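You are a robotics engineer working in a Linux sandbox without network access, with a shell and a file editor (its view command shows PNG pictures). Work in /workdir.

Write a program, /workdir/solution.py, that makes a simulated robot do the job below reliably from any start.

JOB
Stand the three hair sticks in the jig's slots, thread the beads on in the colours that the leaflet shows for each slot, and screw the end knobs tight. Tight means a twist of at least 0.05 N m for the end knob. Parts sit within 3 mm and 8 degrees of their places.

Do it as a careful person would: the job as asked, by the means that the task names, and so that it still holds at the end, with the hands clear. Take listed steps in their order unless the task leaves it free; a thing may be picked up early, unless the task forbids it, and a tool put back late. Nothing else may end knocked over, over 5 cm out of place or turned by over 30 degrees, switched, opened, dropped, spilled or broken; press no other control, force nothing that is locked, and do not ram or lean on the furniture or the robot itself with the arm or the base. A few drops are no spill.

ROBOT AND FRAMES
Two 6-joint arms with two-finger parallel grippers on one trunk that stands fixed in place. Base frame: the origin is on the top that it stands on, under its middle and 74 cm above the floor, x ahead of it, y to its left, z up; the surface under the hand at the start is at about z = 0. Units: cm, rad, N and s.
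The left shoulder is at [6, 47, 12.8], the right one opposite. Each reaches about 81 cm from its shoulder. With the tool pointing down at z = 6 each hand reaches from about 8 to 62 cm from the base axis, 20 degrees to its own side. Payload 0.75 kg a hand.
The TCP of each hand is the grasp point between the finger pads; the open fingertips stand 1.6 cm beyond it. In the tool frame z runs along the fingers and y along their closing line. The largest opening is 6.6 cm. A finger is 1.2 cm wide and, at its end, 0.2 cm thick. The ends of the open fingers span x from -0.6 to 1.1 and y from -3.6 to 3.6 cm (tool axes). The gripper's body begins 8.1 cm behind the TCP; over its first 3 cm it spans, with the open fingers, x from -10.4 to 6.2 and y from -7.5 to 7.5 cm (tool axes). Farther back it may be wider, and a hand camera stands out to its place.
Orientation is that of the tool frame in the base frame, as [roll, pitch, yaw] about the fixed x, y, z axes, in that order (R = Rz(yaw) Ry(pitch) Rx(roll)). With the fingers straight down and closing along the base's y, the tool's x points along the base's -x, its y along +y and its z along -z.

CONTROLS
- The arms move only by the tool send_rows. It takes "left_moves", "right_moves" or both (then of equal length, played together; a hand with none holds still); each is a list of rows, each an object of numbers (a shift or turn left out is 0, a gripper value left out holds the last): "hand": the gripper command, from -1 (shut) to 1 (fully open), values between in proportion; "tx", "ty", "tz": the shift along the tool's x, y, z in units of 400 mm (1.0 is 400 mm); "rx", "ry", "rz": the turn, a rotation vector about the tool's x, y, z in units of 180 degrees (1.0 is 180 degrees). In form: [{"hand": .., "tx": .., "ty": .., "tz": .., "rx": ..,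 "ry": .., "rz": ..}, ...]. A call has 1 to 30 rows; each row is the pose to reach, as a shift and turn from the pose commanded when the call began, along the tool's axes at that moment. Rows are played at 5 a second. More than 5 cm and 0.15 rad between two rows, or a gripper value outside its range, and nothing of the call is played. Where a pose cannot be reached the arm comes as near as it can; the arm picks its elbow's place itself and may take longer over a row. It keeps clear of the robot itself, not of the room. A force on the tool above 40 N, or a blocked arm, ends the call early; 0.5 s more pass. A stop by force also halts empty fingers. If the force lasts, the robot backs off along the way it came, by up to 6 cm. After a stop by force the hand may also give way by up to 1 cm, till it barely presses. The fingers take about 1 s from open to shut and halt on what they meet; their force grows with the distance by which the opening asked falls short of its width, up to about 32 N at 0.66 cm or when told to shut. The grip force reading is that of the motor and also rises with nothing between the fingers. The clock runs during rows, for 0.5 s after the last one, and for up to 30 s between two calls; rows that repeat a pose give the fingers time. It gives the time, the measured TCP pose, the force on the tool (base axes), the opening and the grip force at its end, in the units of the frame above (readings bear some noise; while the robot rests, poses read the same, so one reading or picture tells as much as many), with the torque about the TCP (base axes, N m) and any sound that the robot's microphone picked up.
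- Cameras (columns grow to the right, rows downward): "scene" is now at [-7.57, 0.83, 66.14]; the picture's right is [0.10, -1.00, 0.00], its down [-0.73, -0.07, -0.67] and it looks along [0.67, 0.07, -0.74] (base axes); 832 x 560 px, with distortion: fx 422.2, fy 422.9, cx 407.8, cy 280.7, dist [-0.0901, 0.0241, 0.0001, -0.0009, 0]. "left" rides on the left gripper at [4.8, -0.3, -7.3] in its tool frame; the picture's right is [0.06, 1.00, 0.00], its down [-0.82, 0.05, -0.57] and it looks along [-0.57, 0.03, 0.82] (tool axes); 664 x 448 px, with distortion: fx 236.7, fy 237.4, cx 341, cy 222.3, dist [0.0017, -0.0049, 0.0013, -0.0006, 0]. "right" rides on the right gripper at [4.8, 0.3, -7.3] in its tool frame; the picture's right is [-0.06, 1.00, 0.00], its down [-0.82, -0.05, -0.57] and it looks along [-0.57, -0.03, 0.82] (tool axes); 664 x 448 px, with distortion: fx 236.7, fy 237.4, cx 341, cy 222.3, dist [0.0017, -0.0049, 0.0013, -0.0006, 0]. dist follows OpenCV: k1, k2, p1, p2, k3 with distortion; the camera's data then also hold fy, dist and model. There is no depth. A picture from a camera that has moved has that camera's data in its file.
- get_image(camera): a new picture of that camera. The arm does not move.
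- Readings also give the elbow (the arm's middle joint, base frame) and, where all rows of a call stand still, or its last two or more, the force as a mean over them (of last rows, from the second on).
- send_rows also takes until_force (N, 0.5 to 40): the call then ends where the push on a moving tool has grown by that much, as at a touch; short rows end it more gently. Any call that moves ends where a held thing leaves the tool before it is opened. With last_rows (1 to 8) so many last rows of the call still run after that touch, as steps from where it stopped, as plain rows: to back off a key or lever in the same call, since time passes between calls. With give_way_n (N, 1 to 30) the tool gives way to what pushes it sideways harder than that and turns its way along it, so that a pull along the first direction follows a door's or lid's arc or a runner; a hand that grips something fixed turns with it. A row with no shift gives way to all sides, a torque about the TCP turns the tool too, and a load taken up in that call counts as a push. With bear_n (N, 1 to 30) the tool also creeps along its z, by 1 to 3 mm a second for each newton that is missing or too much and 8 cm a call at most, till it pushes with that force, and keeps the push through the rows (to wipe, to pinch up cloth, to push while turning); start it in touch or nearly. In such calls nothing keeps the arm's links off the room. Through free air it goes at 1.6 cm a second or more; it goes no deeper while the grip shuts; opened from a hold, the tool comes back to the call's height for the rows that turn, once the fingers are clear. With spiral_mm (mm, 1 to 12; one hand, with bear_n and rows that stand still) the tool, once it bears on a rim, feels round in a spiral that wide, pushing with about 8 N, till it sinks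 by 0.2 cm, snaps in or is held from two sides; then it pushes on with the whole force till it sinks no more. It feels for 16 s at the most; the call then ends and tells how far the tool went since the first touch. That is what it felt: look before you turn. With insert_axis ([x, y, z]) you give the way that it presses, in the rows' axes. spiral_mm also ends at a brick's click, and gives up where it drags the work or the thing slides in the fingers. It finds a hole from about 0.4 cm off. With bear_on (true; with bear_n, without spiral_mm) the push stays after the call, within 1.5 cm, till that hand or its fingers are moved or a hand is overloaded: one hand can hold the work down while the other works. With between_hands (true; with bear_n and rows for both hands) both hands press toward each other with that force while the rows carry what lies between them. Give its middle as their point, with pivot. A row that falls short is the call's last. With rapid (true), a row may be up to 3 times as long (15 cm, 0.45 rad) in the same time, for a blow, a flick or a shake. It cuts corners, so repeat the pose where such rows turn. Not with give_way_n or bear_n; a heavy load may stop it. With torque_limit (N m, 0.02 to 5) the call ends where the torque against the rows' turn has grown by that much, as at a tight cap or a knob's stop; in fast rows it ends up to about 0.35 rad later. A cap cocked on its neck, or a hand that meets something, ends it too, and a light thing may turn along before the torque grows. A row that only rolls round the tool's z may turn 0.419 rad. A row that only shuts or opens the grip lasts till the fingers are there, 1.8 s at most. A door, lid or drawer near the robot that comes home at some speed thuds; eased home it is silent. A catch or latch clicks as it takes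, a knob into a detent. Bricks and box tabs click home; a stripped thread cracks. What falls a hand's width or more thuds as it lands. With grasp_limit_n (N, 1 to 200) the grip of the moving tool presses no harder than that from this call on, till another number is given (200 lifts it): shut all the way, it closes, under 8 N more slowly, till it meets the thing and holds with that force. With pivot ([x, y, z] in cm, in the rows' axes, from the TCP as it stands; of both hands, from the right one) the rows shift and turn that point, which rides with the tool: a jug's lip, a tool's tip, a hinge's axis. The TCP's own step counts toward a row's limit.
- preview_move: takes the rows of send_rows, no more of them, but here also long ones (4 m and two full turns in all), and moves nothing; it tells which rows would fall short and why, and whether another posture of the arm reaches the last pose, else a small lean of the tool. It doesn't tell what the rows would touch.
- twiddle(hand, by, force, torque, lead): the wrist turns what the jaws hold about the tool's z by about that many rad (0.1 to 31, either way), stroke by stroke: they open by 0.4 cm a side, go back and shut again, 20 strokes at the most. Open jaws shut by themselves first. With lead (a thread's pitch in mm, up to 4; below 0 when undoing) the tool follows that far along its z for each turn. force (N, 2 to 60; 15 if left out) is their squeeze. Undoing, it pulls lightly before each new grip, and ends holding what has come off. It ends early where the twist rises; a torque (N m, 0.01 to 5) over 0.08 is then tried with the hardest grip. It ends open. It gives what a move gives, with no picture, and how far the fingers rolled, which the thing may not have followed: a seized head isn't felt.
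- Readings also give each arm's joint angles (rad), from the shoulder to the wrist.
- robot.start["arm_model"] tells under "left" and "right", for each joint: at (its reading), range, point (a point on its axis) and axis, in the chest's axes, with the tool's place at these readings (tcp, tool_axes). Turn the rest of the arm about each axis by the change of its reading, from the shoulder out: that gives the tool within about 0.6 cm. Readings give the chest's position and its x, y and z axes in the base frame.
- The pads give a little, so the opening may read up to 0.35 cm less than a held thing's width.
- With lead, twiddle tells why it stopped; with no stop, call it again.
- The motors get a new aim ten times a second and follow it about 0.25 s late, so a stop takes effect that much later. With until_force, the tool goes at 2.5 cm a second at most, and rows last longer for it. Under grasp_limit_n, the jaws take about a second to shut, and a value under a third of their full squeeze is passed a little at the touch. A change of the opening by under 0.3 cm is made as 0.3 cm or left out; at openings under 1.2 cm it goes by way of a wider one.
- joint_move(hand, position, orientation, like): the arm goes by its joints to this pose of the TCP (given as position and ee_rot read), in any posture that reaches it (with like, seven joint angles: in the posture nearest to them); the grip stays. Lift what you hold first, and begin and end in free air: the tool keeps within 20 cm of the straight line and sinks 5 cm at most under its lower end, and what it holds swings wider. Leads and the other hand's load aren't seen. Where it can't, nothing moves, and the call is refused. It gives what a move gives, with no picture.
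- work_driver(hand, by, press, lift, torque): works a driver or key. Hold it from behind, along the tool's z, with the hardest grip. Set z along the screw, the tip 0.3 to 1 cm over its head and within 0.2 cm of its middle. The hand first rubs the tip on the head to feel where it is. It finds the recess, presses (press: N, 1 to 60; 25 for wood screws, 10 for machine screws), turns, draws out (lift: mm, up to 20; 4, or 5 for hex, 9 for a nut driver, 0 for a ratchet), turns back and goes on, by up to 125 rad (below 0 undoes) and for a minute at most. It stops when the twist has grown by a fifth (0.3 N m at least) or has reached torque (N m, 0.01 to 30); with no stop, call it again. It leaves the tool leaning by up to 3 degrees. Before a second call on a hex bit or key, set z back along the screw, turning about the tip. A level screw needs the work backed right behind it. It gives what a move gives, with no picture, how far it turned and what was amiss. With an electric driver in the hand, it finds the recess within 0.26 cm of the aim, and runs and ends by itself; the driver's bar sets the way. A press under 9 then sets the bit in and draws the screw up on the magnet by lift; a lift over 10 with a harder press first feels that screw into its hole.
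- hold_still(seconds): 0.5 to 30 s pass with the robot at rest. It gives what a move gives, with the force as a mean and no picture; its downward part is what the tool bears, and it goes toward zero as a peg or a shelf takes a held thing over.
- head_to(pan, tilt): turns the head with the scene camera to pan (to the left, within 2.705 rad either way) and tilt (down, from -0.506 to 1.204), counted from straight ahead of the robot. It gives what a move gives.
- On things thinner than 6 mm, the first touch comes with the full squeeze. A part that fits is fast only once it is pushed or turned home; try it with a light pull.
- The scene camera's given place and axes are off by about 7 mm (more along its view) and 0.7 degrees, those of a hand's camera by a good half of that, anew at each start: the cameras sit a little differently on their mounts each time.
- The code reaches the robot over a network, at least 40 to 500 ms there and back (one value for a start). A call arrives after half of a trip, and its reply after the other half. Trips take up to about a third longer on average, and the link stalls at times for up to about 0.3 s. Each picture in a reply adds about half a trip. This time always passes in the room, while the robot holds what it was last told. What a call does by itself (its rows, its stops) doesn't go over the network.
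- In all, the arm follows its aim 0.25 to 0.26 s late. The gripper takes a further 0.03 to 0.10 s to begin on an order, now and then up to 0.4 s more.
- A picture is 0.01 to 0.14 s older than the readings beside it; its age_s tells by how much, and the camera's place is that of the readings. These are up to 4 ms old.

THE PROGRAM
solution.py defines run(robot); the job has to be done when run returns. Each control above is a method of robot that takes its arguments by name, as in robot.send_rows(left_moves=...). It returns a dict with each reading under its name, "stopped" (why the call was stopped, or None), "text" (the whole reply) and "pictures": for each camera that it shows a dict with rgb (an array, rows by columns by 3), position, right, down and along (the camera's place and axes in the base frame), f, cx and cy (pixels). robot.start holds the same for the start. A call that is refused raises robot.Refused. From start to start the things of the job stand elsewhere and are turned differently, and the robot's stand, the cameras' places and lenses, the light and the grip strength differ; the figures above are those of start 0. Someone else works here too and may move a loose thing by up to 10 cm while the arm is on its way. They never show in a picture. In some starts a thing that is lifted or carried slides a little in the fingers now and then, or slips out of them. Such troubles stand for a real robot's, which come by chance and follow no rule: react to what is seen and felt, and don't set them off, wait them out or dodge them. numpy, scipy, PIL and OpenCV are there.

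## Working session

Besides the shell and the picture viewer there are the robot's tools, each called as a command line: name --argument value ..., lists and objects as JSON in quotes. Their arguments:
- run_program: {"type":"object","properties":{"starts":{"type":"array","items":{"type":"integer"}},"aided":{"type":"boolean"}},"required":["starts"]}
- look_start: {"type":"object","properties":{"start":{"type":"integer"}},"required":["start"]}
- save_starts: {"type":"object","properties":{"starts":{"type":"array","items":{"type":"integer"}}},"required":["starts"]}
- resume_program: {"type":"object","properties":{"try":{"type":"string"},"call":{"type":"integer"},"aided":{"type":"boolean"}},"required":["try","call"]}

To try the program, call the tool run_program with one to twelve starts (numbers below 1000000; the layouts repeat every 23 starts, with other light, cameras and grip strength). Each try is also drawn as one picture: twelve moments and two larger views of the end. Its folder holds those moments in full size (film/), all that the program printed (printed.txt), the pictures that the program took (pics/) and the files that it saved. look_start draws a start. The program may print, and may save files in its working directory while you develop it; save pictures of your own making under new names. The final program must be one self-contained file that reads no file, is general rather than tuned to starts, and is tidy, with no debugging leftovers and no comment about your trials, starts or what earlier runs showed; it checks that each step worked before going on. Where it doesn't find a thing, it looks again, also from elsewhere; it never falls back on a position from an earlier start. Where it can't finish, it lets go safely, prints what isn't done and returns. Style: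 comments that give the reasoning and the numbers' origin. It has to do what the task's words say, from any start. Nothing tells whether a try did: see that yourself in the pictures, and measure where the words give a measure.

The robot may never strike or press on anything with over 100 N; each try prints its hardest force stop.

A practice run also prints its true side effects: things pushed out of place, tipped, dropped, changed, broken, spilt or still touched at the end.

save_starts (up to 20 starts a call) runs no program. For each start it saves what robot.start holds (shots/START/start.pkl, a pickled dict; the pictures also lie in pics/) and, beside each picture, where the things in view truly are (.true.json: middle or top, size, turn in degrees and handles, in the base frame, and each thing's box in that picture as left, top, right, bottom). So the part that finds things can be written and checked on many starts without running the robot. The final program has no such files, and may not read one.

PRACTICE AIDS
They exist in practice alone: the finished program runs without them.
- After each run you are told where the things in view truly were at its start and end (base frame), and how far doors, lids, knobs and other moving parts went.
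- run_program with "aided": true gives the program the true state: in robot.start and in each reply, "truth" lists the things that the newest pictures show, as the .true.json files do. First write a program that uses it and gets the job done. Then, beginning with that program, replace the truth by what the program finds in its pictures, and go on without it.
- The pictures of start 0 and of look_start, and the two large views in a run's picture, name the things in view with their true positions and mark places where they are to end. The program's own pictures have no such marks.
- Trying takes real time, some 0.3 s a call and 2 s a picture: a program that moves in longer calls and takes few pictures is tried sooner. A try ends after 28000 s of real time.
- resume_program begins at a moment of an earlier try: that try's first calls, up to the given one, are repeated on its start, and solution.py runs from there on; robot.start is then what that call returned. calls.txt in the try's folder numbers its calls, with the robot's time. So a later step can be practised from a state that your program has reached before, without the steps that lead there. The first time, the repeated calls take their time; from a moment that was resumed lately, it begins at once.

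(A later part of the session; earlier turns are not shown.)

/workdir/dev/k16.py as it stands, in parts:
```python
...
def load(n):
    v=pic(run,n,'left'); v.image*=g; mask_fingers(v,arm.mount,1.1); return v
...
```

run_program --starts '[197,198,199,200,201,202,203,204,205,206,207,208]'

```text
start 197: the program ran to its end; ended at 2214 s after 1338 calls; force stops 0; side effects: none; picture: runs/068_start197/film.png
truly, at the start (base frame, cm): hair stick middle [31.4, 31.4, 8.6], turned -37.0 degrees; green bead middle [32.4, -0.3, 0.6], turned 39.0 degrees; white bead middle [31.4, 11.3, 0.6], turned 73.0 degrees; pink bead middle [46.9, -6.0, 0.6], turned -15.0 degrees; white bead middle [46.2, 27.6, 0.6], turned 127.0 degrees; hair stick middle [35.3, 33.8, 8.6], turned -102.0 degrees; blue bead middle [24.5, 37.9, 0.6], turned 63.0 degrees; yellow bead middle [34.4, -7.3, 0.6], turned 132.0 degrees; blue bead middle [26.8, 17.8, 0.6], turned 178.0 degrees; white bead middle [53.7, -10.0, 0.6], turned 91.0 degrees; hair stick middle [39.6, 36.2, 8.6], turned 8.0 degrees; pink bead middle [47.5, 32.9, 0.6], turned 162.0 degrees; green bead middle [17.3, 22.5, 0.6], turned -136.0 degrees; yellow bead middle [48.0, 18.0, 0.6], turned -79.0 degrees; pink bead middle [24.6, 23.4, 0.6], turned -150.0 degrees; end knob middle [40.3, 1.1, 0.7], turned -97.0 degrees
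truly, at the end (base frame, cm): hair stick middle [37.9, 11.2, 9.0], turned -91.0 degrees; green bead middle [37.9, 22.8, 12.0], turned -179.0 degrees; white bead middle [37.8, 22.7, 15.6], turned 68.0 degrees; pink bead middle [37.9, 11.3, 15.6], turned 126.0 degrees; white bead middle [37.9, 22.8, 13.2], turned -39.0 degrees; hair stick middle [38.0, 17.0, 9.0], turned -93.0 degrees; blue bead middle [38.0, 17.0, 14.4], turned 59.0 degrees; yellow bead middle [38.1, 17.1, 13.2], turned 39.0 degrees; blue bead middle [38.0, 17.1, 12.0], turned -122.0 degrees; white bead middle [38.0, 17.1, 15.6], turned -170.0 degrees; hair stick middle [37.9, 22.8, 9.0], turned -88.0 degrees; pink bead middle [37.9, 11.3, 12.0], turned -142.0 degrees; green bead middle [37.9, 11.3, 13.2], turned -89.0 degrees; yellow bead middle [37.9, 11.3, 14.4], turned -9.0 degrees; pink bead middle [37.9, 22.8, 14.4], turned -10.0 degrees; end knob middle [38.0, 17.1, 16.9], turned -51.0 degrees
While trying to stand a stick in slot 2: stopped in row 17 (left hand): the held thing left the tool.
While trying to stand a stick in slot 2: the stick was not made out in the hand.
While trying to screw the knob tight in slot 1: the knob did not catch the thread.
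The job is done.

start 198: the program ran to its end; ended at 1501 s after 978 calls; force stops 0; side effects: none; picture: runs/068_start198/film.png
truly, at the start (base frame, cm): hair stick middle [29.6, 32.3, 8.6], turned -62.0 degrees; green bead middle [23.5, 27.4, 0.6], turned -21.0 degrees; white bead middle [25.2, 20.2, 0.6], turned 82.0 degrees; pink bead middle [22.5, 4.7, 0.6], turned 163.0 degrees; white bead middle [23.0, 31.2, 0.6], turned 165.0 degrees; hair stick middle [34.1, 32.9, 8.6], turned -127.0 degrees; blue bead middle [44.3, 19.7, 0.6], turned 100.0 degrees; yellow bead middle [42.5, -5.9, 0.6], turned 150.0 degrees; blue bead middle [41.3, 15.5, 0.6], turned 147.0 degrees; white bead middle [37.3, -5.7, 0.6], turned 3.0 degrees; hair stick middle [39.0, 33.2, 8.6], turned -17.0 degrees; pink bead middle [16.5, 17.5, 0.6], turned -24.0 degrees; green bead middle [36.1, 3.8, 0.6], turned -61.0 degrees; yellow bead middle [42.0, 10.9, 0.6], turned 95.0 degrees; pink bead middle [22.8, 11.2, 0.6], turned -29.0 degrees; end knob middle [40.5, 7.5, 0.7], turned -72.0 degrees
truly, at the end (base frame, cm): hair stick middle [33.0, 11.2, 9.0], turned -92.0 degrees; green bead middle [33.1, 11.3, 13.2], turned 85.0 degrees; white bead middle [32.9, 22.9, 13.2], turned -70.0 degrees; pink bead middle [33.0, 22.9, 14.4], turned -124.0 degrees; white bead middle [33.0, 17.0, 15.6], turned 159.0 degrees; hair stick middle [33.0, 17.0, 9.0], turned -92.0 degrees; blue bead middle [33.0, 17.0, 12.0], turned 176.0 degrees; yellow bead middle [33.0, 17.0, 13.2], turned -85.0 degrees; blue bead middle [33.0, 17.0, 14.4], turned 114.0 degrees; white bead middle [32.9, 22.9, 15.6], turned -139.0 degrees; hair stick middle [33.0, 22.8, 9.0],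 turned -89.0 degrees; pink bead middle [33.0, 11.3, 15.6], turned 42.0 degrees; green bead middle [33.0, 22.9, 12.0], turned -1.0 degrees; yellow bead middle [33.0, 11.3, 14.4], turned 55.0 degrees; pink bead middle [33.1, 11.3, 12.0], turned 41.0 degrees; end knob middle [33.0, 17.0, 16.9], turned -101.0 degrees
The job is done.

start 199: the program ran to its end; ended at 1780 s after 1114 calls; force stops 0; side effects: none; picture: runs/068_start199/film.png
truly, at the start (base frame, cm): hair stick middle [26.9, 41.0, 8.6], turned -83.0 degrees; green bead middle [21.9, 1.1, 0.6], turned -32.0 degrees; white bead middle [23.1, 24.2, 0.6], turned 134.0 degrees; pink bead middle [32.9, -5.6, 0.6], turned 115.0 degrees; white bead middle [18.2, 28.4, 0.6], turned -40.0 degrees; hair stick middle [31.4, 39.9, 8.6], turned -148.0 degrees; blue bead middle [36.8, 31.7, 0.6], turned 119.0 degrees; yellow bead middle [49.3, -9.2, 0.6], turned 171.0 degrees; blue bead middle [23.1, 10.7, 0.6], turned -168.0 degrees; white bead middle [52.6, -5.0, 0.6], turned 98.0 degrees; hair stick middle [36.1, 38.5, 8.6], turned -38.0 degrees; pink bead middle [42.0, 3.7, 0.6], turned -37.0 degrees; green bead middle [17.5, 7.4, 0.6], turned 180.0 degrees; yellow bead middle [44.2, 48.4, 0.6], turned -52.0 degrees; pink bead middle [23.1, 31.6, 0.6], turned -163.0 degrees; end knob middle [38.3, 4.0, 0.7], turned -100.0 degrees
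truly, at the end (base frame, cm): hair stick middle [33.0, 11.2, 9.0], turned -91.0 degrees; green bead middle [33.0, 22.8, 12.0], turned 15.0 degrees; white bead middle [33.1, 22.8, 13.2], turned -163.0 degrees; pink bead middle [33.1, 22.7, 14.4], turned 175.0 degrees; white bead middle [33.0, 22.7, 15.6], turned -72.0 degrees; hair stick middle [33.0, 17.0, 9.0], turned -92.0 degrees; blue bead middle [32.9, 17.0, 12.0], turned 47.0 degrees; yellow bead middle [48.7, -6.2, 0.6], turned -36.0 degrees; blue bead middle [32.9, 16.9, 14.4], turned -132.0 degrees; white bead middle [32.9, 16.9, 15.6], turned -129.0 degrees; hair stick middle [33.0, 22.8, 9.0], turned -91.0 degrees; pink bead middle [33.1, 11.2, 12.0], turned 5.0 degrees; green bead middle [33.1, 11.2, 13.2], turned -98.0 degrees; yellow bead middle [32.9, 17.0, 13.2], turned -63.0 degrees; pink bead middle [33.1, 11.2, 14.4], turned 144.0 degrees; end knob middle [33.0, 11.2, 16.9], turned -54.0 degrees
While trying to stand a stick in slot 3: stopped in row 14 (left hand): the held thing left the tool.
While trying to thread bead 4 in slot 2: stopped in row 6 (right hand): the held thing left the tool.
While trying to thread bead 4 in slot 3: the bead did not slide down the pin.
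While trying to make sure that no bead has come off again: the stick in slot 3 does not show its four colours.
While trying to make sure that no bead has come off again: the stick in slot 3 does not show its four colours.
While trying to make sure that no bead has come off again: the stick in slot 3 does not show its four colours.
While trying to make sure that no bead has come off again: the stick in slot 3 does not show its four colours.
While trying to make sure that no bead has come off again: the stick in slot 3 does not show its four colours.
While trying to make sure that no bead has come off again: the stick in slot 3 does not show its four colours.
While trying to make sure that no bead has come off again: the stick in slot 3 does not show its four colours.
While trying to make sure that no bead has come off again: the stick in slot 3 does not show its four colours.
While trying to make sure that no bead has come off again: the stick in slot 3 does not show its four colours.
Gave up: could not make sure that no bead has come off again.
Not done: make sure that no bead has come off again

start 200: the program ran to its end; ended at 1738 s after 981 calls; force stops 0; side effects: none; picture: runs/068_start200/film.png
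truly, at the start (base frame, cm): hair stick middle [28.0, 44.2, 8.6], turned -61.0 degrees; green bead middle [26.1, 14.4, 0.6], turned 19.0 degrees; white bead middle [18.8, 9.2, 0.6], turned -143.0 degrees; pink bead middle [46.1, 9.7, 0.6], turned -93.0 degrees; white bead middle [24.0, 26.8, 0.6], turned -69.0 degrees; hair stick middle [32.5, 44.9, 8.6], turned -126.0 degrees; blue bead middle [41.0, 8.0, 0.6], turned 165.0 degrees; yellow bead middle [43.8, -8.8, 0.6], turned 42.0 degrees; blue bead middle [18.2, 34.8, 0.6], turned 179.0 degrees; white bead middle [23.3, 3.3, 0.6], turned 168.0 degrees; hair stick middle [37.4, 45.3, 8.6], turned -16.0 degrees; pink bead middle [45.3, 21.0, 0.6], turned 130.0 degrees; green bead middle [18.3, 16.3, 0.6], turned 165.0 degrees; yellow bead middle [23.0, 18.5, 0.6], turned 35.0 degrees; pink bead middle [35.4, 32.0, 0.6], turned -91.0 degrees; end knob middle [42.5, 15.7, 0.7], turned -63.0 degrees
truly, at the end (base frame, cm): hair stick middle [33.0, 11.2, 9.0], turned -88.0 degrees; green bead middle [33.0, 11.3, 13.2], turned 179.0 degrees; white bead middle [33.0, 17.1, 15.6], turned -74.0 degrees; pink bead middle [33.0, 22.7, 14.4], turned 83.0 degrees; white bead middle [33.0, 22.7, 15.6], turned -6.0 degrees; hair stick middle [33.0, 17.0, 9.0], turned -90.0 degrees; blue bead middle [33.0, 17.1, 14.4], turned 177.0 degrees; yellow bead middle [33.0, 11.3, 14.4], turned 121.0 degrees; blue bead middle [33.1, 17.0, 12.0], turned -120.0 degrees; white bead middle [33.1, 22.7, 13.2], turned -119.0 degrees; hair stick middle [33.0, 22.8, 9.0], turned -91.0 degrees; pink bead middle [33.0, 11.3, 15.6], turned 164.0 degrees; green bead middle [33.1, 22.7, 12.0], turned -91.0 degrees; yellow bead middle [33.1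, 17.1, 13.2], turned 95.0 degrees; pink bead middle [33.0, 11.3, 12.0], turned -31.0 degrees; end knob middle [33.0, 22.8, 16.9], turned -29.0 degrees
While trying to thread bead 3 in slot 1: the pink part is no longer in place.
The job is done.

start 201: the program ran to its end; ended at 1744 s after 935 calls; force stops 0; side effects: none; picture: runs/068_start201/film.png
truly, at the start (base frame, cm): hair stick middle [35.1, 41.1, 8.6], turned -82.0 degrees; green bead middle [10.5, 14.4, 0.6], turned -159.0 degrees; white bead middle [23.4, 50.0, 0.6], turned 163.0 degrees; pink bead middle [37.8, 4.5, 0.6], turned 125.0 degrees; white bead middle [20.9, 39.7, 0.6], turned -170.0 degrees; hair stick middle [39.6, 40.2, 8.6], turned -147.0 degrees; blue bead middle [23.4, 16.9, 0.6], turned -40.0 degrees; yellow bead middle [23.7, -2.1, 0.6], turned 4.0 degrees; blue bead middle [43.2, 13.0, 0.6], turned -22.0 degrees; white bead middle [43.3, 1.4, 0.6], turned -8.0 degrees; hair stick middle [44.3, 38.8, 8.6], turned -37.0 degrees; pink bead middle [20.8, 24.7, 0.6], turned -103.0 degrees; green bead middle [22.0, 43.8, 0.6], turned -91.0 degrees; yellow bead middle [40.1, 31.3, 0.6], turned 79.0 degrees; pink bead middle [15.4, 28.0, 0.6], turned 161.0 degrees; end knob middle [34.6, 10.2, 0.7], turned -88.0 degrees
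truly, at the end (base frame, cm): hair stick middle [32.9, 16.2, 9.0], turned -91.0 degrees; green bead middle [32.9, 27.9, 12.0], turned -91.0 degrees; white bead middle [32.9, 22.1, 15.6], turned 105.0 degrees; pink bead middle [32.8, 16.3, 12.0], turned 166.0 degrees; white bead middle [32.9, 27.9, 13.2], turned 170.0 degrees; hair stick middle [32.9, 22.1, 9.0], turned -92.0 degrees; blue bead middle [32.9, 22.1, 14.4], turned -6.0 degrees; yellow bead middle [32.8, 16.3, 14.4], turned 72.0 degrees; blue bead middle [32.9, 22.1, 12.0], turned -2.0 degrees; white bead middle [32.9, 27.9, 15.6], turned 38.0 degrees; hair stick middle [32.9, 27.9, 9.0], turned -91.0 degrees; pink bead middle [32.9, 27.9, 14.4], turned -47.0 degrees; green bead middle [32.8, 16.3, 13.2], turned -4.0 degrees; yellow bead middle [32.9, 22.1, 13.2], turned 90.0 degrees; pink bead middle [32.8, 16.3, 15.6], turned -153.0 degrees; end knob middle [32.9, 27.9, 16.9], turned -56.0 degrees
While trying to thread bead 4 in slot 2: the white part is no longer in place.
The job is done.

start 202: the program ran to its end; ended at 1614 s after 972 calls; force stops 0; side effects: none; picture: runs/068_start202/film.png
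truly, at the start (base frame, cm): hair stick middle [19.6, 37.6, 8.6], turned -91.0 degrees; green bead middle [44.1, 23.9, 0.6], turned -9.0 degrees; white bead middle [19.0, 14.7, 0.6], turned -136.0 degrees; pink bead middle [22.4, 2.1, 0.6], turned 109.0 degrees; white bead middle [35.3, 2.4, 0.6], turned 34.0 degrees; hair stick middle [23.9, 35.9, 8.6], turned -156.0 degrees; blue bead middle [17.0, 9.4, 0.6], turned 157.0 degrees; yellow bead middle [21.3, -3.5, 0.6], turned -116.0 degrees; blue bead middle [40.6, 28.9, 0.6], turned 135.0 degrees; white bead middle [43.0, -9.4, 0.6], turned 8.0 degrees; hair stick middle [28.3, 33.8, 8.6], turned -46.0 degrees; pink bead middle [35.0, 36.2, 0.6], turned -171.0 degrees; green bead middle [25.4, 24.8, 0.6], turned 156.0 degrees; yellow bead middle [25.5, 49.4, 0.6], turned -166.0 degrees; pink bead middle [26.2, 13.4, 0.6], turned -8.0 degrees; end knob middle [45.8, 13.8, 0.7], turned -95.0 degrees
truly, at the end (base frame, cm): hair stick middle [33.0, 11.2, 9.0], turned -91.0 degrees; green bead middle [33.0, 22.7, 12.0], turned 90.0 degrees; white bead middle [32.9, 22.8, 15.6], turned -83.0 degrees; pink bead middle [32.9, 11.2, 15.6], turned 179.0 degrees; white bead middle [32.9, 22.7, 13.2], turned 91.0 degrees; hair stick middle [33.0, 17.1, 9.0], turned -91.0 degrees; blue bead middle [33.0, 17.1, 12.0], turned -125.0 degrees; yellow bead middle [33.0, 17.0, 13.2], turned -45.0 degrees; blue bead middle [33.0, 17.1, 14.4], turned 176.0 degrees; white bead middle [33.0, 17.1, 15.6], turned 87.0 degrees; hair stick middle [33.0, 22.8, 9.0], turned -92.0 degrees; pink bead middle [32.9, 22.7, 14.4], turned -160.0 degrees; green bead middle [32.9, 11.2, 13.2], turned 0.0 degrees; yellow bead middle [32.9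, 11.2, 14.4], turned -169.0 degrees; pink bead middle [32.9, 11.2, 12.0], turned 155.0 degrees; end knob middle [32.9, 22.8, 16.9], turned 42.0 degrees
The job is done.

start 203: the program ran to its end; ended at 1797 s after 1073 calls; force stops 0; side effects: none; picture: runs/068_start203/film.png
truly, at the start (base frame, cm): hair stick middle [33.4, 38.0, 8.6], turned -68.0 degrees; green bead middle [15.5, 22.4, 0.6], turned -134.0 degrees; white bead middle [17.6, 37.4, 0.6], turned 118.0 degrees; pink bead middle [36.5, -9.2, 0.6], turned -111.0 degrees; white bead middle [26.2, 0.4, 0.6], turned 99.0 degrees; hair stick middle [38.0, 38.2, 8.6], turned -133.0 degrees; blue bead middle [26.8, 36.0, 0.6], turned -91.0 degrees; yellow bead middle [27.2, -6.2, 0.6], turned 1.0 degrees; blue bead middle [45.5, 4.1, 0.6], turned 95.0 degrees; white bead middle [11.9, -3.5, 0.6], turned -29.0 degrees; hair stick middle [42.9, 38.0, 8.6], turned -23.0 degrees; pink bead middle [25.4, 24.1, 0.6], turned -151.0 degrees; green bead middle [18.2, 5.9, 0.6], turned 163.0 degrees; yellow bead middle [28.6, 31.8, 0.6], turned 13.0 degrees; pink bead middle [13.7, 16.0, 0.6], turned 93.0 degrees; end knob middle [33.0, -2.8, 0.7], turned -83.0 degrees
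truly, at the end (base frame, cm): hair stick middle [33.0, 11.2, 9.0], turned -91.0 degrees; green bead middle [33.1, 11.3, 13.2], turned -90.0 degrees; white bead middle [33.1, 22.9, 15.6], turned 127.0 degrees; pink bead middle [33.1, 11.3, 12.0], turned 36.0 degrees; white bead middle [33.1, 22.9, 13.2], turned 151.0 degrees; hair stick middle [32.9, 17.0, 9.0], turned -90.0 degrees; blue bead middle [32.9, 17.0, 12.0], turned -125.0 degrees; yellow bead middle [33.1, 11.3, 14.4], turned 147.0 degrees; blue bead middle [32.9, 16.9, 14.4], turned -67.0 degrees; white bead middle [32.8, 16.9, 15.6], turned 20.0 degrees; hair stick middle [33.1, 22.8, 9.0], turned -91.0 degrees; pink bead middle [33.1, 22.8, 14.4], turned -4.0 degrees; green bead middle [33.1, 22.9, 12.0], turned -92.0 degrees; yellow bead middle [32.9, 17.0, 13.2], turned 37.0 degrees; pink bead middle [33.1, 11.3, 15.6], turned 163.0 degrees; end knob middle [33.0, 11.3, 16.9], turned -32.0 degrees
While trying to stand a stick in slot 1: the blade did not go into the slot.
The job is done.

start 204: the program ran to its end; ended at 1515 s after 995 calls; force stops 0; side effects: none; picture: runs/068_start204/film.png
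truly, at the start (base frame, cm): hair stick middle [29.3, 39.4, 8.6], turned -61.0 degrees; green bead middle [14.2, 3.4, 0.6], turned 154.0 degrees; white bead middle [48.8, 46.5, 0.6], turned -150.0 degrees; pink bead middle [38.8, -2.7, 0.6], turned 149.0 degrees; white bead middle [17.7, 17.9, 0.6], turned 145.0 degrees; hair stick middle [33.8, 40.1, 8.6], turned -126.0 degrees; blue bead middle [43.5, 18.0, 0.6], turned 159.0 degrees; yellow bead middle [32.2, -3.3, 0.6], turned 53.0 degrees; blue bead middle [45.8, 25.0, 0.6], turned -75.0 degrees; white bead middle [54.2, -9.3, 0.6], turned 103.0 degrees; hair stick middle [38.7, 40.5, 8.6], turned -16.0 degrees; pink bead middle [39.6, 34.0, 0.6], turned -107.0 degrees; green bead middle [23.4, 25.0, 0.6], turned 16.0 degrees; yellow bead middle [16.8, 29.1, 0.6], turned 116.0 degrees; pink bead middle [44.7, 12.3, 0.6], turned 167.0 degrees; end knob middle [32.4, 2.4, 0.7], turned -54.0 degrees
truly, at the end (base frame, cm): hair stick middle [33.0, 11.2, 9.0], turned -92.0 degrees; green bead middle [33.1, 11.2, 13.2], turned 174.0 degrees; white bead middle [33.1, 17.0, 15.6], turned -152.0 degrees; pink bead middle [33.1, 11.3, 15.6], turned -110.0 degrees; white bead middle [32.9, 22.7, 13.2], turned -141.0 degrees; hair stick middle [33.0, 17.0, 9.0], turned -90.0 degrees; blue bead middle [33.1, 16.9, 14.4], turned -126.0 degrees; yellow bead middle [33.1, 17.0, 13.2], turned 111.0 degrees; blue bead middle [33.1, 16.9, 12.0], turned 119.0 degrees; white bead middle [32.9, 22.7, 15.6], turned -96.0 degrees; hair stick middle [33.0, 22.8, 9.0], turned -90.0 degrees; pink bead middle [32.9, 22.7, 14.4], turned -47.0 degrees; green bead middle [33.0, 22.7, 12.0], turned 0.0 degrees; yellow bead middle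 [33.1, 11.3, 14.4], turned 168.0 degrees; pink bead middle [33.1, 11.3, 12.0], turned -112.0 degrees; end knob middle [33.0, 22.8, 16.9], turned -2.0 degrees
The job is done.

start 205: the program ran to its end; ended at 1665 s after 976 calls; force stops 0; side effects: none; picture: runs/068_start205/film.png
truly, at the start (base frame, cm): hair stick middle [35.4, 42.9, 8.6], turned -49.0 degrees; green bead middle [18.8, -0.7, 0.6], turned -62.0 degrees; white bead middle [34.8, 30.6, 0.6], turned -21.0 degrees; pink bead middle [43.3, 5.6, 0.6], turned -3.0 degrees; white bead middle [24.1, 2.8, 0.6], turned -178.0 degrees; hair stick middle [39.7, 44.5, 8.6], turned -114.0 degrees; blue bead middle [24.0, 9.0, 0.6], turned -148.0 degrees; yellow bead middle [17.7, -5.7, 0.6], turned -11.0 degrees; blue bead middle [40.9, 9.1, 0.6], turned -63.0 degrees; white bead middle [43.5, 1.6, 0.6], turned -176.0 degrees; hair stick middle [44.4, 45.9, 8.6], turned -4.0 degrees; pink bead middle [28.6, 41.3, 0.6], turned 55.0 degrees; green bead middle [21.1, 19.0, 0.6], turned -78.0 degrees; yellow bead middle [20.5, 28.7, 0.6], turned 173.0 degrees; pink bead middle [13.4, 17.5, 0.6], turned -100.0 degrees; end knob middle [27.6, 1.1, 0.7], turned -76.0 degrees
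truly, at the end (base frame, cm): hair stick middle [33.0, 11.2, 9.0], turned -91.0 degrees; green bead middle [33.1, 11.2, 13.2], turned -2.0 degrees; white bead middle [33.1, 22.8, 13.2], turned -65.0 degrees; pink bead middle [33.1, 11.2, 12.0], turned 55.0 degrees; white bead middle [33.1, 22.9, 15.6], turned -132.0 degrees; hair stick middle [33.0, 17.0, 9.0], turned -88.0 degrees; blue bead middle [33.1, 17.0, 14.4], turned -116.0 degrees; yellow bead middle [33.0, 11.2, 14.4], turned 60.0 degrees; blue bead middle [33.1, 17.1, 12.0], turned 9.0 degrees; white bead middle [33.1, 17.1, 15.6], turned -126.0 degrees; hair stick middle [33.1, 22.9, 9.0], turned 90.0 degrees; pink bead middle [33.1, 22.9, 14.4], turned 38.0 degrees; green bead middle [33.1, 22.9, 12.0], turned 2.0 degrees; yellow bead middle [33.1, 17.0, 13.2], turned -135.0 degrees; pink bead middle [33.0, 11.2, 15.6], turned -31.0 degrees; end knob middle [33.0, 11.2, 16.9], turned -25.0 degrees
The job is done.

start 206: the program ran to its end; ended at 1557 s after 1017 calls; force stops 0; side effects: none; picture: runs/068_start206/film.png
truly, at the start (base frame, cm): hair stick middle [28.8, 36.0, 8.6], turned -63.0 degrees; green bead middle [11.3, 18.3, 0.6], turned 142.0 degrees; white bead middle [21.8, 29.0, 0.6], turned -41.0 degrees; pink bead middle [28.2, 3.1, 0.6], turned 138.0 degrees; white bead middle [6.4, 34.2, 0.6], turned 37.0 degrees; hair stick middle [33.3, 36.5, 8.6], turned -128.0 degrees; blue bead middle [45.6, 11.9, 0.6], turned -137.0 degrees; yellow bead middle [20.4, -2.5, 0.6], turned -113.0 degrees; blue bead middle [44.2, 33.0, 0.6], turned -160.0 degrees; white bead middle [41.7, -5.3, 0.6], turned -70.0 degrees; hair stick middle [38.2, 36.9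, 8.6], turned -18.0 degrees; pink bead middle [7.1, 19.2, 0.6], turned -35.0 degrees; green bead middle [25.5, 25.1, 0.6], turned -11.0 degrees; yellow bead middle [10.8, 26.1, 0.6], turned 44.0 degrees; pink bead middle [16.5, 8.3, 0.6], turned 24.0 degrees; end knob middle [43.2, 22.3, 0.7], turned -178.0 degrees
truly, at the end (base frame, cm): hair stick middle [33.0, 11.2, 9.0], turned -89.0 degrees; green bead middle [33.1, 11.2, 13.2], turned -178.0 degrees; white bead middle [33.2, 22.7, 15.6], turned -10.0 degrees; pink bead middle [33.2, 22.8, 14.4], turned -171.0 degrees; white bead middle [33.0, 17.0, 15.6], turned 86.0 degrees; hair stick middle [33.0, 17.0, 9.0], turned -90.0 degrees; blue bead middle [33.0, 17.0, 12.0], turned -57.0 degrees; yellow bead middle [33.1, 17.0, 13.2], turned -21.0 degrees; blue bead middle [33.0, 17.0, 14.4], turned -109.0 degrees; white bead middle [33.2, 22.8, 13.2], turned 120.0 degrees; hair stick middle [33.1, 22.8, 9.0], turned 89.0 degrees; pink bead middle [33.1, 11.2, 15.6], turned 57.0 degrees; green bead middle [33.1, 22.8, 12.0], turned -166.0 degrees; yellow bead middle [33.1, 11.2, 14.4], turned 122.0 degrees; pink bead middle [33.1, 11.2, 12.0], turned 102.0 degrees; end knob middle [33.0, 17.0, 16.9], turned -159.0 degrees
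While trying to stand a stick in slot 1: stopped in row 8 (left hand): the held thing left the tool.
The job is done.

start 207: the program ran to its end; ended at 1710 s after 988 calls; force stops 0; side effects: none; picture: runs/068_start207/film.png
truly, at the start (base frame, cm): hair stick middle [29.3, 40.2, 8.6], turned -66.0 degrees; green bead middle [36.2, 2.2, 0.6], turned 155.0 degrees; white bead middle [45.8, 31.3, 0.6], turned -161.0 degrees; pink bead middle [44.6, -0.5, 0.6], turned -46.0 degrees; white bead middle [45.9, 35.8, 0.6], turned 124.0 degrees; hair stick middle [33.8, 40.5, 8.6], turned -131.0 degrees; blue bead middle [25.3, 8.1, 0.6], turned -64.0 degrees; yellow bead middle [39.9, -8.3, 0.6], turned -71.0 degrees; blue bead middle [32.2, 32.1, 0.6], turned 19.0 degrees; white bead middle [48.4, -10.3, 0.6], turned -110.0 degrees; hair stick middle [38.8, 40.6, 8.6], turned -21.0 degrees; pink bead middle [44.8, 40.0, 0.6], turned 142.0 degrees; green bead middle [40.5, 14.0, 0.6], turned -53.0 degrees; yellow bead middle [41.8, 9.2, 0.6], turned 57.0 degrees; pink bead middle [28.4, -2.7, 0.6], turned -164.0 degrees; end knob middle [31.8, -1.7, 0.7], turned -160.0 degrees
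truly, at the end (base frame, cm): hair stick middle [33.0, 11.2, 9.0], turned -90.0 degrees; green bead middle [33.1, 22.8, 12.0], turned -179.0 degrees; white bead middle [33.1, 22.9, 15.6], turned -104.0 degrees; pink bead middle [33.1, 22.9, 14.4], turned -64.0 degrees; white bead middle [33.0, 22.9, 13.2], turned -176.0 degrees; hair stick middle [33.0, 17.0, 9.0], turned -91.0 degrees; blue bead middle [32.9, 17.1, 14.4], turned 120.0 degrees; yellow bead middle [33.0, 11.3, 14.4], turned 49.0 degrees; blue bead middle [33.0, 17.0, 12.0], turned 60.0 degrees; white bead middle [32.9, 17.0, 15.6], turned 70.0 degrees; hair stick middle [33.0, 22.8, 9.0], turned -89.0 degrees; pink bead middle [33.0, 11.2, 12.0], turned 131.0 degrees; green bead middle [33.0, 11.2, 13.2], turned -82.0 degrees; yellow bead middle [32.9, 17.1, 13.2], turned 102.0 degrees; pink bead middle [33.0, 11.2, 15.6], turned 175.0 degrees; end knob middle [33.1, 22.8, 16.9], turned -106.0 degrees
The job is done.

start 208: the program ran to its end; ended at 1588 s after 988 calls; force stops 0; side effects: none; picture: runs/068_start208/film.png
truly, at the start (base frame, cm): hair stick middle [28.7, 40.4, 8.6], turned -67.0 degrees; green bead middle [29.7, -8.6, 0.6], turned 159.0 degrees; white bead middle [34.3, 33.4, 0.6], turned 71.0 degrees; pink bead middle [26.9, -4.0, 0.6], turned 169.0 degrees; white bead middle [45.5, 40.6, 0.6], turned -120.0 degrees; hair stick middle [33.3, 40.6, 8.6], turned -132.0 degrees; blue bead middle [24.1, 16.4, 0.6], turned -117.0 degrees; yellow bead middle [38.5, -1.7, 0.6], turned 146.0 degrees; blue bead middle [24.1, 27.7, 0.6], turned 27.0 degrees; white bead middle [33.8, -7.1, 0.6], turned -178.0 degrees; hair stick middle [38.2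, 40.5, 8.6], turned -22.0 degrees; pink bead middle [34.3, 47.1, 0.6], turned -3.0 degrees; green bead middle [43.4, 13.1, 0.6], turned -30.0 degrees; yellow bead middle [13.8, 35.1, 0.6], turned 158.0 degrees; pink bead middle [18.9, 29.5, 0.6], turned 41.0 degrees; end knob middle [46.6, 8.8, 0.7], turned -61.0 degrees
truly, at the end (base frame, cm): hair stick middle [33.0, 11.2, 9.0], turned -91.0 degrees; green bead middle [33.1, 11.2, 13.2], turned 177.0 degrees; white bead middle [33.1, 22.8, 13.2], turned 114.0 degrees; pink bead middle [33.1, 22.9, 14.4], turned -140.0 degrees; white bead middle [33.1, 22.8, 15.6], turned -124.0 degrees; hair stick middle [33.0, 17.0, 9.0], turned -90.0 degrees; blue bead middle [33.1, 17.0, 14.4], turned 59.0 degrees; yellow bead middle [33.0, 17.0, 13.2], turned -64.0 degrees; blue bead middle [33.0, 17.0, 12.0], turned 59.0 degrees; white bead middle [33.1, 17.0, 15.6], turned -31.0 degrees; hair stick middle [33.1, 22.8, 9.0], turned -90.0 degrees; pink bead middle [33.1, 11.2, 15.6], turned -11.0 degrees; green bead middle [33.1, 22.9, 12.0], turned 1.0 degrees; yellow bead middle [33.0, 11.2, 14.4], turned 173.0 degrees; pink bead middle [33.1, 11.2, 12.0], turned 99.0 degrees; end knob middle [33.0, 17.0, 16.9], turned 20.0 degrees
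While trying to thread bead 1 in slot 2: the fingers missed the blue part.
The job is done.
```

```bash
cd /workdir; python dev/k15.py $(cd runs; ls -d 068_*) 2>&1 | cut -c1-170; ls runs/068_start199/pics | grep png | wc -l; python - <<'E'
import json,glob,os,numpy as np
# pictures taken by the left camera over slot 3
for f in sorted(glob.glob('/workdir/runs/068_start199/pics/*_left.json')):
    p=json.load(open(f)); P=np.array(p['position'])
    if abs(P[1]-11.2)<4.5 and 26<P[0]<31.5 and 26<P[2]<31: print(os.path.basename(f)[:3],end=' ')
E
```

```text
068_start197 knob off (mm): [1.7 1.  1. ]
068_start198 knob off (mm): [0.5 0.7 1. ]
068_start199 knob off (mm): [0.6 1.4 0.6]
068_start200 knob off (mm): [0.5 0.5 0.5]
068_start201 knob off (mm): [1.1 1.8 1.3]
068_start202 knob off (mm): [1.  0.4 0.2]
068_start203 knob off (mm): [0.8 0.9 1.3]
068_start204 knob off (mm): [0.6 0.7 1.5]
068_start205 knob off (mm): [1.1 0.7 1.4]
068_start206 knob off (mm): [1.4 0.5 0.9]
068_start207 knob off (mm): [0.3 0.6 0.5]
068_start208 knob off (mm): [1.4 0.2 0.8]
269
027 080 101 113 115 211 435 450 518 530 653 666 752 761 770 
```

```bash
cd /workdir; cmp solution.py hist/built_f.py && echo same; wc solution.py; cat runs/068_start199/printed.txt | head -50
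```

```text
same
  2495  16210 128234 solution.py
While trying to stand a stick in slot 3: stopped in row 14 (left hand): the held thing left the tool.
While trying to thread bead 4 in slot 2: stopped in row 6 (right hand): the held thing left the tool.
While trying to thread bead 4 in slot 3: the bead did not slide down the pin.
While trying to make sure that no bead has come off again: the stick in slot 3 does not show its four colours.
While trying to make sure that no bead has come off again: the stick in slot 3 does not show its four colours.
While trying to make sure that no bead has come off again: the stick in slot 3 does not show its four colours.
While trying to make sure that no bead has come off again: the stick in slot 3 does not show its four colours.
While trying to make sure that no bead has come off again: the stick in slot 3 does not show its four colours.
While trying to make sure that no bead has come off again: the stick in slot 3 does not show its four colours.
While trying to make sure that no bead has come off again: the stick in slot 3 does not show its four colours.
While trying to make sure that no bead has come off again: the stick in slot 3 does not show its four colours.
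While trying to make sure that no bead has come off again: the stick in slot 3 does not show its four colours.
Gave up: could not make sure that no bead has come off again.
Not done: make sure that no bead has come off again
```

```bash
cd /workdir; cat dev/cs.py; ls runs/068_start199 | head; ls runs/068_start199/pics | wc -l; ls runs/068_start199/film
```

```text
# contact sheet: run, first picture, last picture, [cameras]
import sys,os,cv2,glob,numpy as np
run,a,b=sys.argv[1],int(sys.argv[2]),int(sys.argv[3]); cams=sys.argv[4].split(',') if len(sys.argv)>4 else ['left','right','scene']
fs=sorted((int(os.path.basename(f).split('_')[0]),f) for c in cams for f in glob.glob(f'/workdir/runs/{run}/pics/*_{c}.png'))
print([f'{n}{os.path.basename(f).split("_")[1][0]}' for n,f in fs if a<=n<=b])
ims=[]
for n,f in fs:
    if a<=n<=b:
        im=cv2.resize(cv2.imread(f),(300,202),interpolation=cv2.INTER_AREA); cv2.putText(im,os.path.basename(f)[:-4],(2,14),0,.5,(0,255,255),1); ims.append(im)
ims=ims[:25]; cols=5
while len(ims)%cols: ims.append(np.zeros_like(ims[0]))
cv2.imwrite('/workdir/v/a.png',np.vstack([np.hstack(ims[k:k+cols]) for k in range(0,len(ims),cols)]))
calls.txt
film
film.png
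pics
printed.txt
solution.py
538
00_0s.png
01_213s.png
02_287s.png
03_358s.png
04_529s.png
05_729s.png
06_961s.png
07_1189s.png
08_1624s.png
09_1774s.png
10_1777s.png
11_1780s.png
```

```bash
cd /workdir; sed -n 1,5p runs/068_start199/calls.txt | cut -c1-200; wc -l runs/068_start199/calls.txt; python dev/cs.py 068_start199 600 700 left,right,scene
```

```text
1 0.1 s get_image
2 1.0 s joint_move
3 2.3 s send_rows
4 4.9 s send_rows
5 5.0 s get_image
1114 runs/068_start199/calls.txt
['600l', '602l', '606r', '608r', '610r', '612r', '614r', '616r', '618r', '620r', '622r', '625r', '633r', '640l', '643l', '650l', '653l', '666l', '668l', '671l', '677l', '680l', '690l', '693r', '696r']
```

View /workdir/v/a.png

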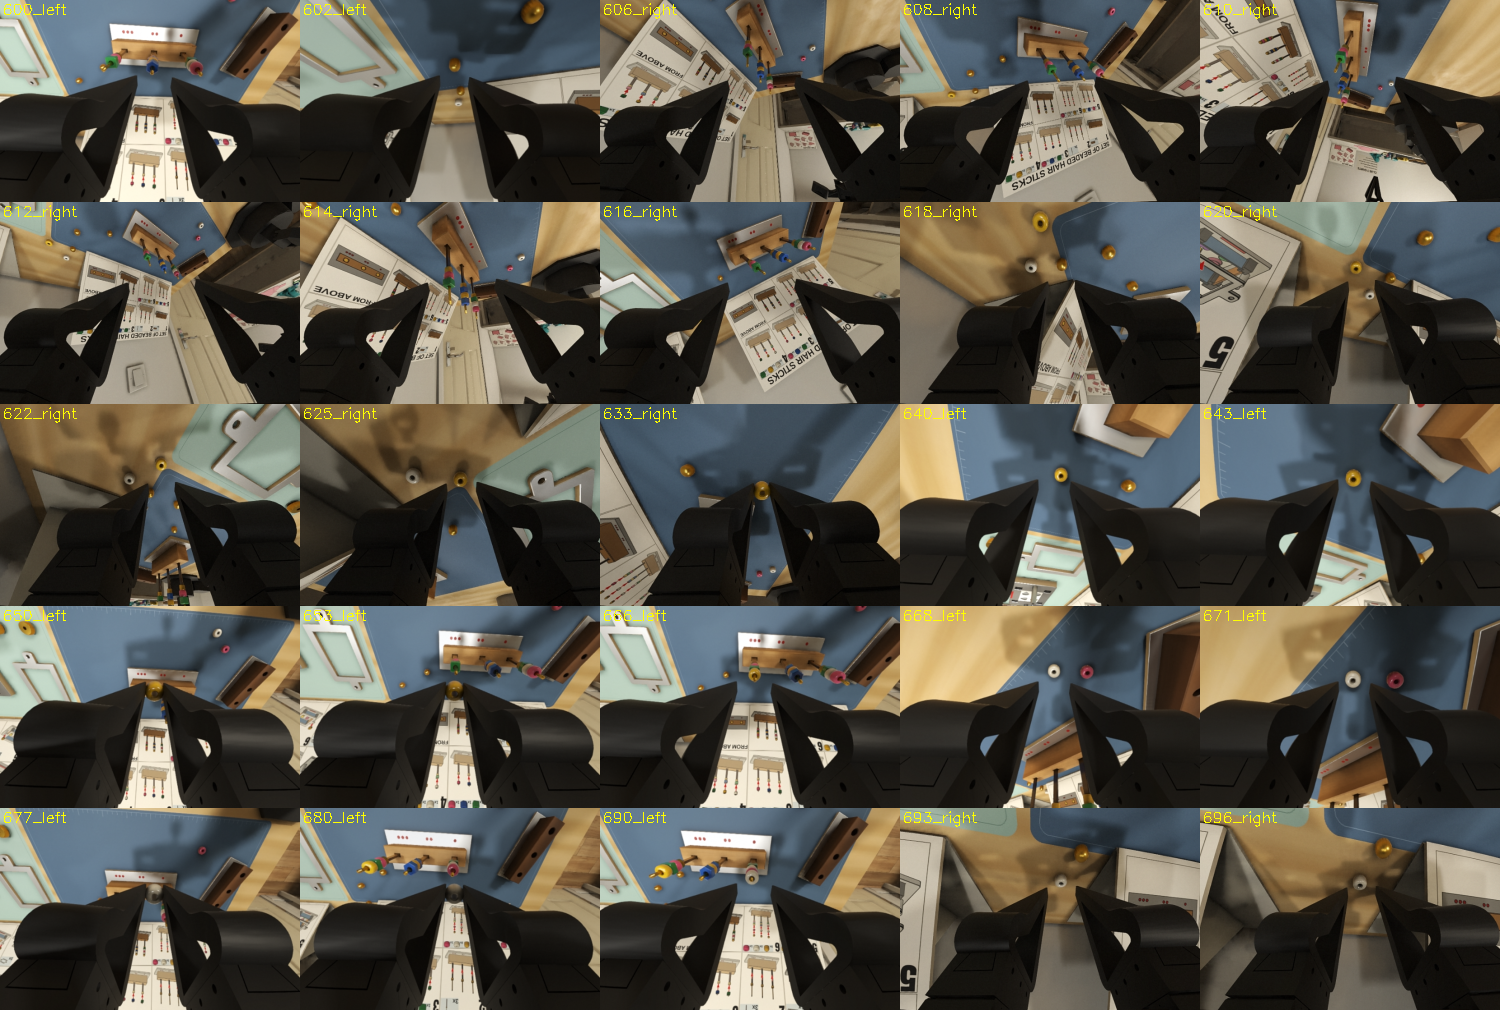

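```bash
cd /workdir; python dev/cs.py 068_start199 725 830 left,scene; sed -n 745,800p runs/068_start199/calls.txt | cut -c1-100
```

```text
['725l', '728l', '737l', '739l', '742l', '749l', '752l', '758l', '761l', '770l', '790l', '793l', '799l', '805l', '808l', '816l', '819l', '826l', '828l']
745 1091.0 s send_rows
746 1092.8 s send_rows
747 1094.4 s send_rows
748 1098.4 s send_rows
749 1098.6 s get_image
750 1100.5 s send_rows
751 1102.2 s send_rows
752 1103.8 s send_rows
753 1105.7 s send_rows
754 1109.4 s send_rows
755 1109.5 s get_image
756 1112.4 s send_rows
757 1114.0 s send_rows
758 1114.2 s get_image
759 1115.9 s send_rows
760 1117.5 s send_rows
761 1119.2 s send_rows
762 1120.6 s send_rows
763 1121.6 s send_rows
764 1127.4 s send_rows
765 1127.5 s get_image
766 1129.4 s send_rows
767 1130.6 s send_rows
768 1130.8 s get_image
769 1132.9 s send_rows
770 1134.6 s send_rows
771 1136.0 s send_rows
772 1137.5 s send_rows
773 1141.7 s send_rows
774 1142.7 s send_rows
775 1142.8 s get_image
776 1144.6 s send_rows
777 1144.7 s get_image
778 1146.6 s send_rows
779 1148.0 s send_rows
780 1149.0 s send_rows
781 1152.7 s send_rows
782 1152.8 s get_image
783 1154.3 s send_rows
784 1155.6 s send_rows
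785 1156.8 s send_rows
786 1158.2 s send_rows
787 1159.3 s send_rows
788 1164.3 s send_rows
789 1167.3 s send_rows
790 1168.6 s send_rows
791 1172.2 s send_rows
792 1172.3 s get_image
793 1173.6 s send_rows
794 1174.9 s send_rows
795 1175.9 s send_rows
796 1181.0 s send_rows
797 1184.1 s send_rows
798 1185.3 s send_rows
799 1188.9 s send_rows
800 1189.1 s get_image
```

View /workdir/v/a.png

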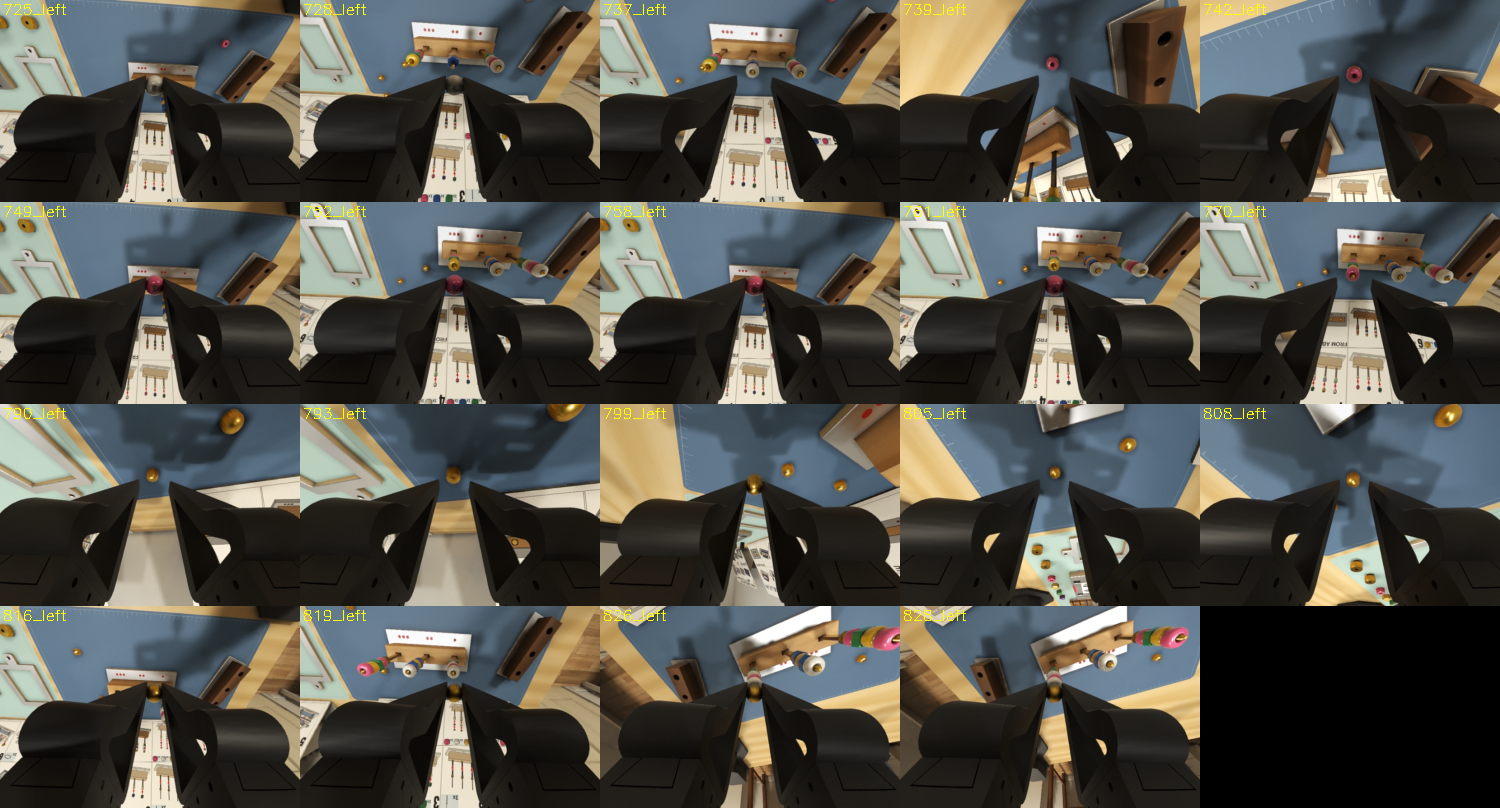

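```bash
cd /workdir; python dev/cs.py 068_start199 829 1100 left,scene
```

```text
['833l', '843l', '852l', '860l', '868l', '876l', '885l', '899l', '902l', '910l', '913l', '921l', '924l', '929l', '938l', '947l', '956l', '965l', '974l', '982l', '999l', '1002l', '1009l', '1012l', '1021l', '1023l', '1028l', '1036l', '1046l', '1055l', '1063l', '1071l', '1080l', '1096l', '1099l']
```

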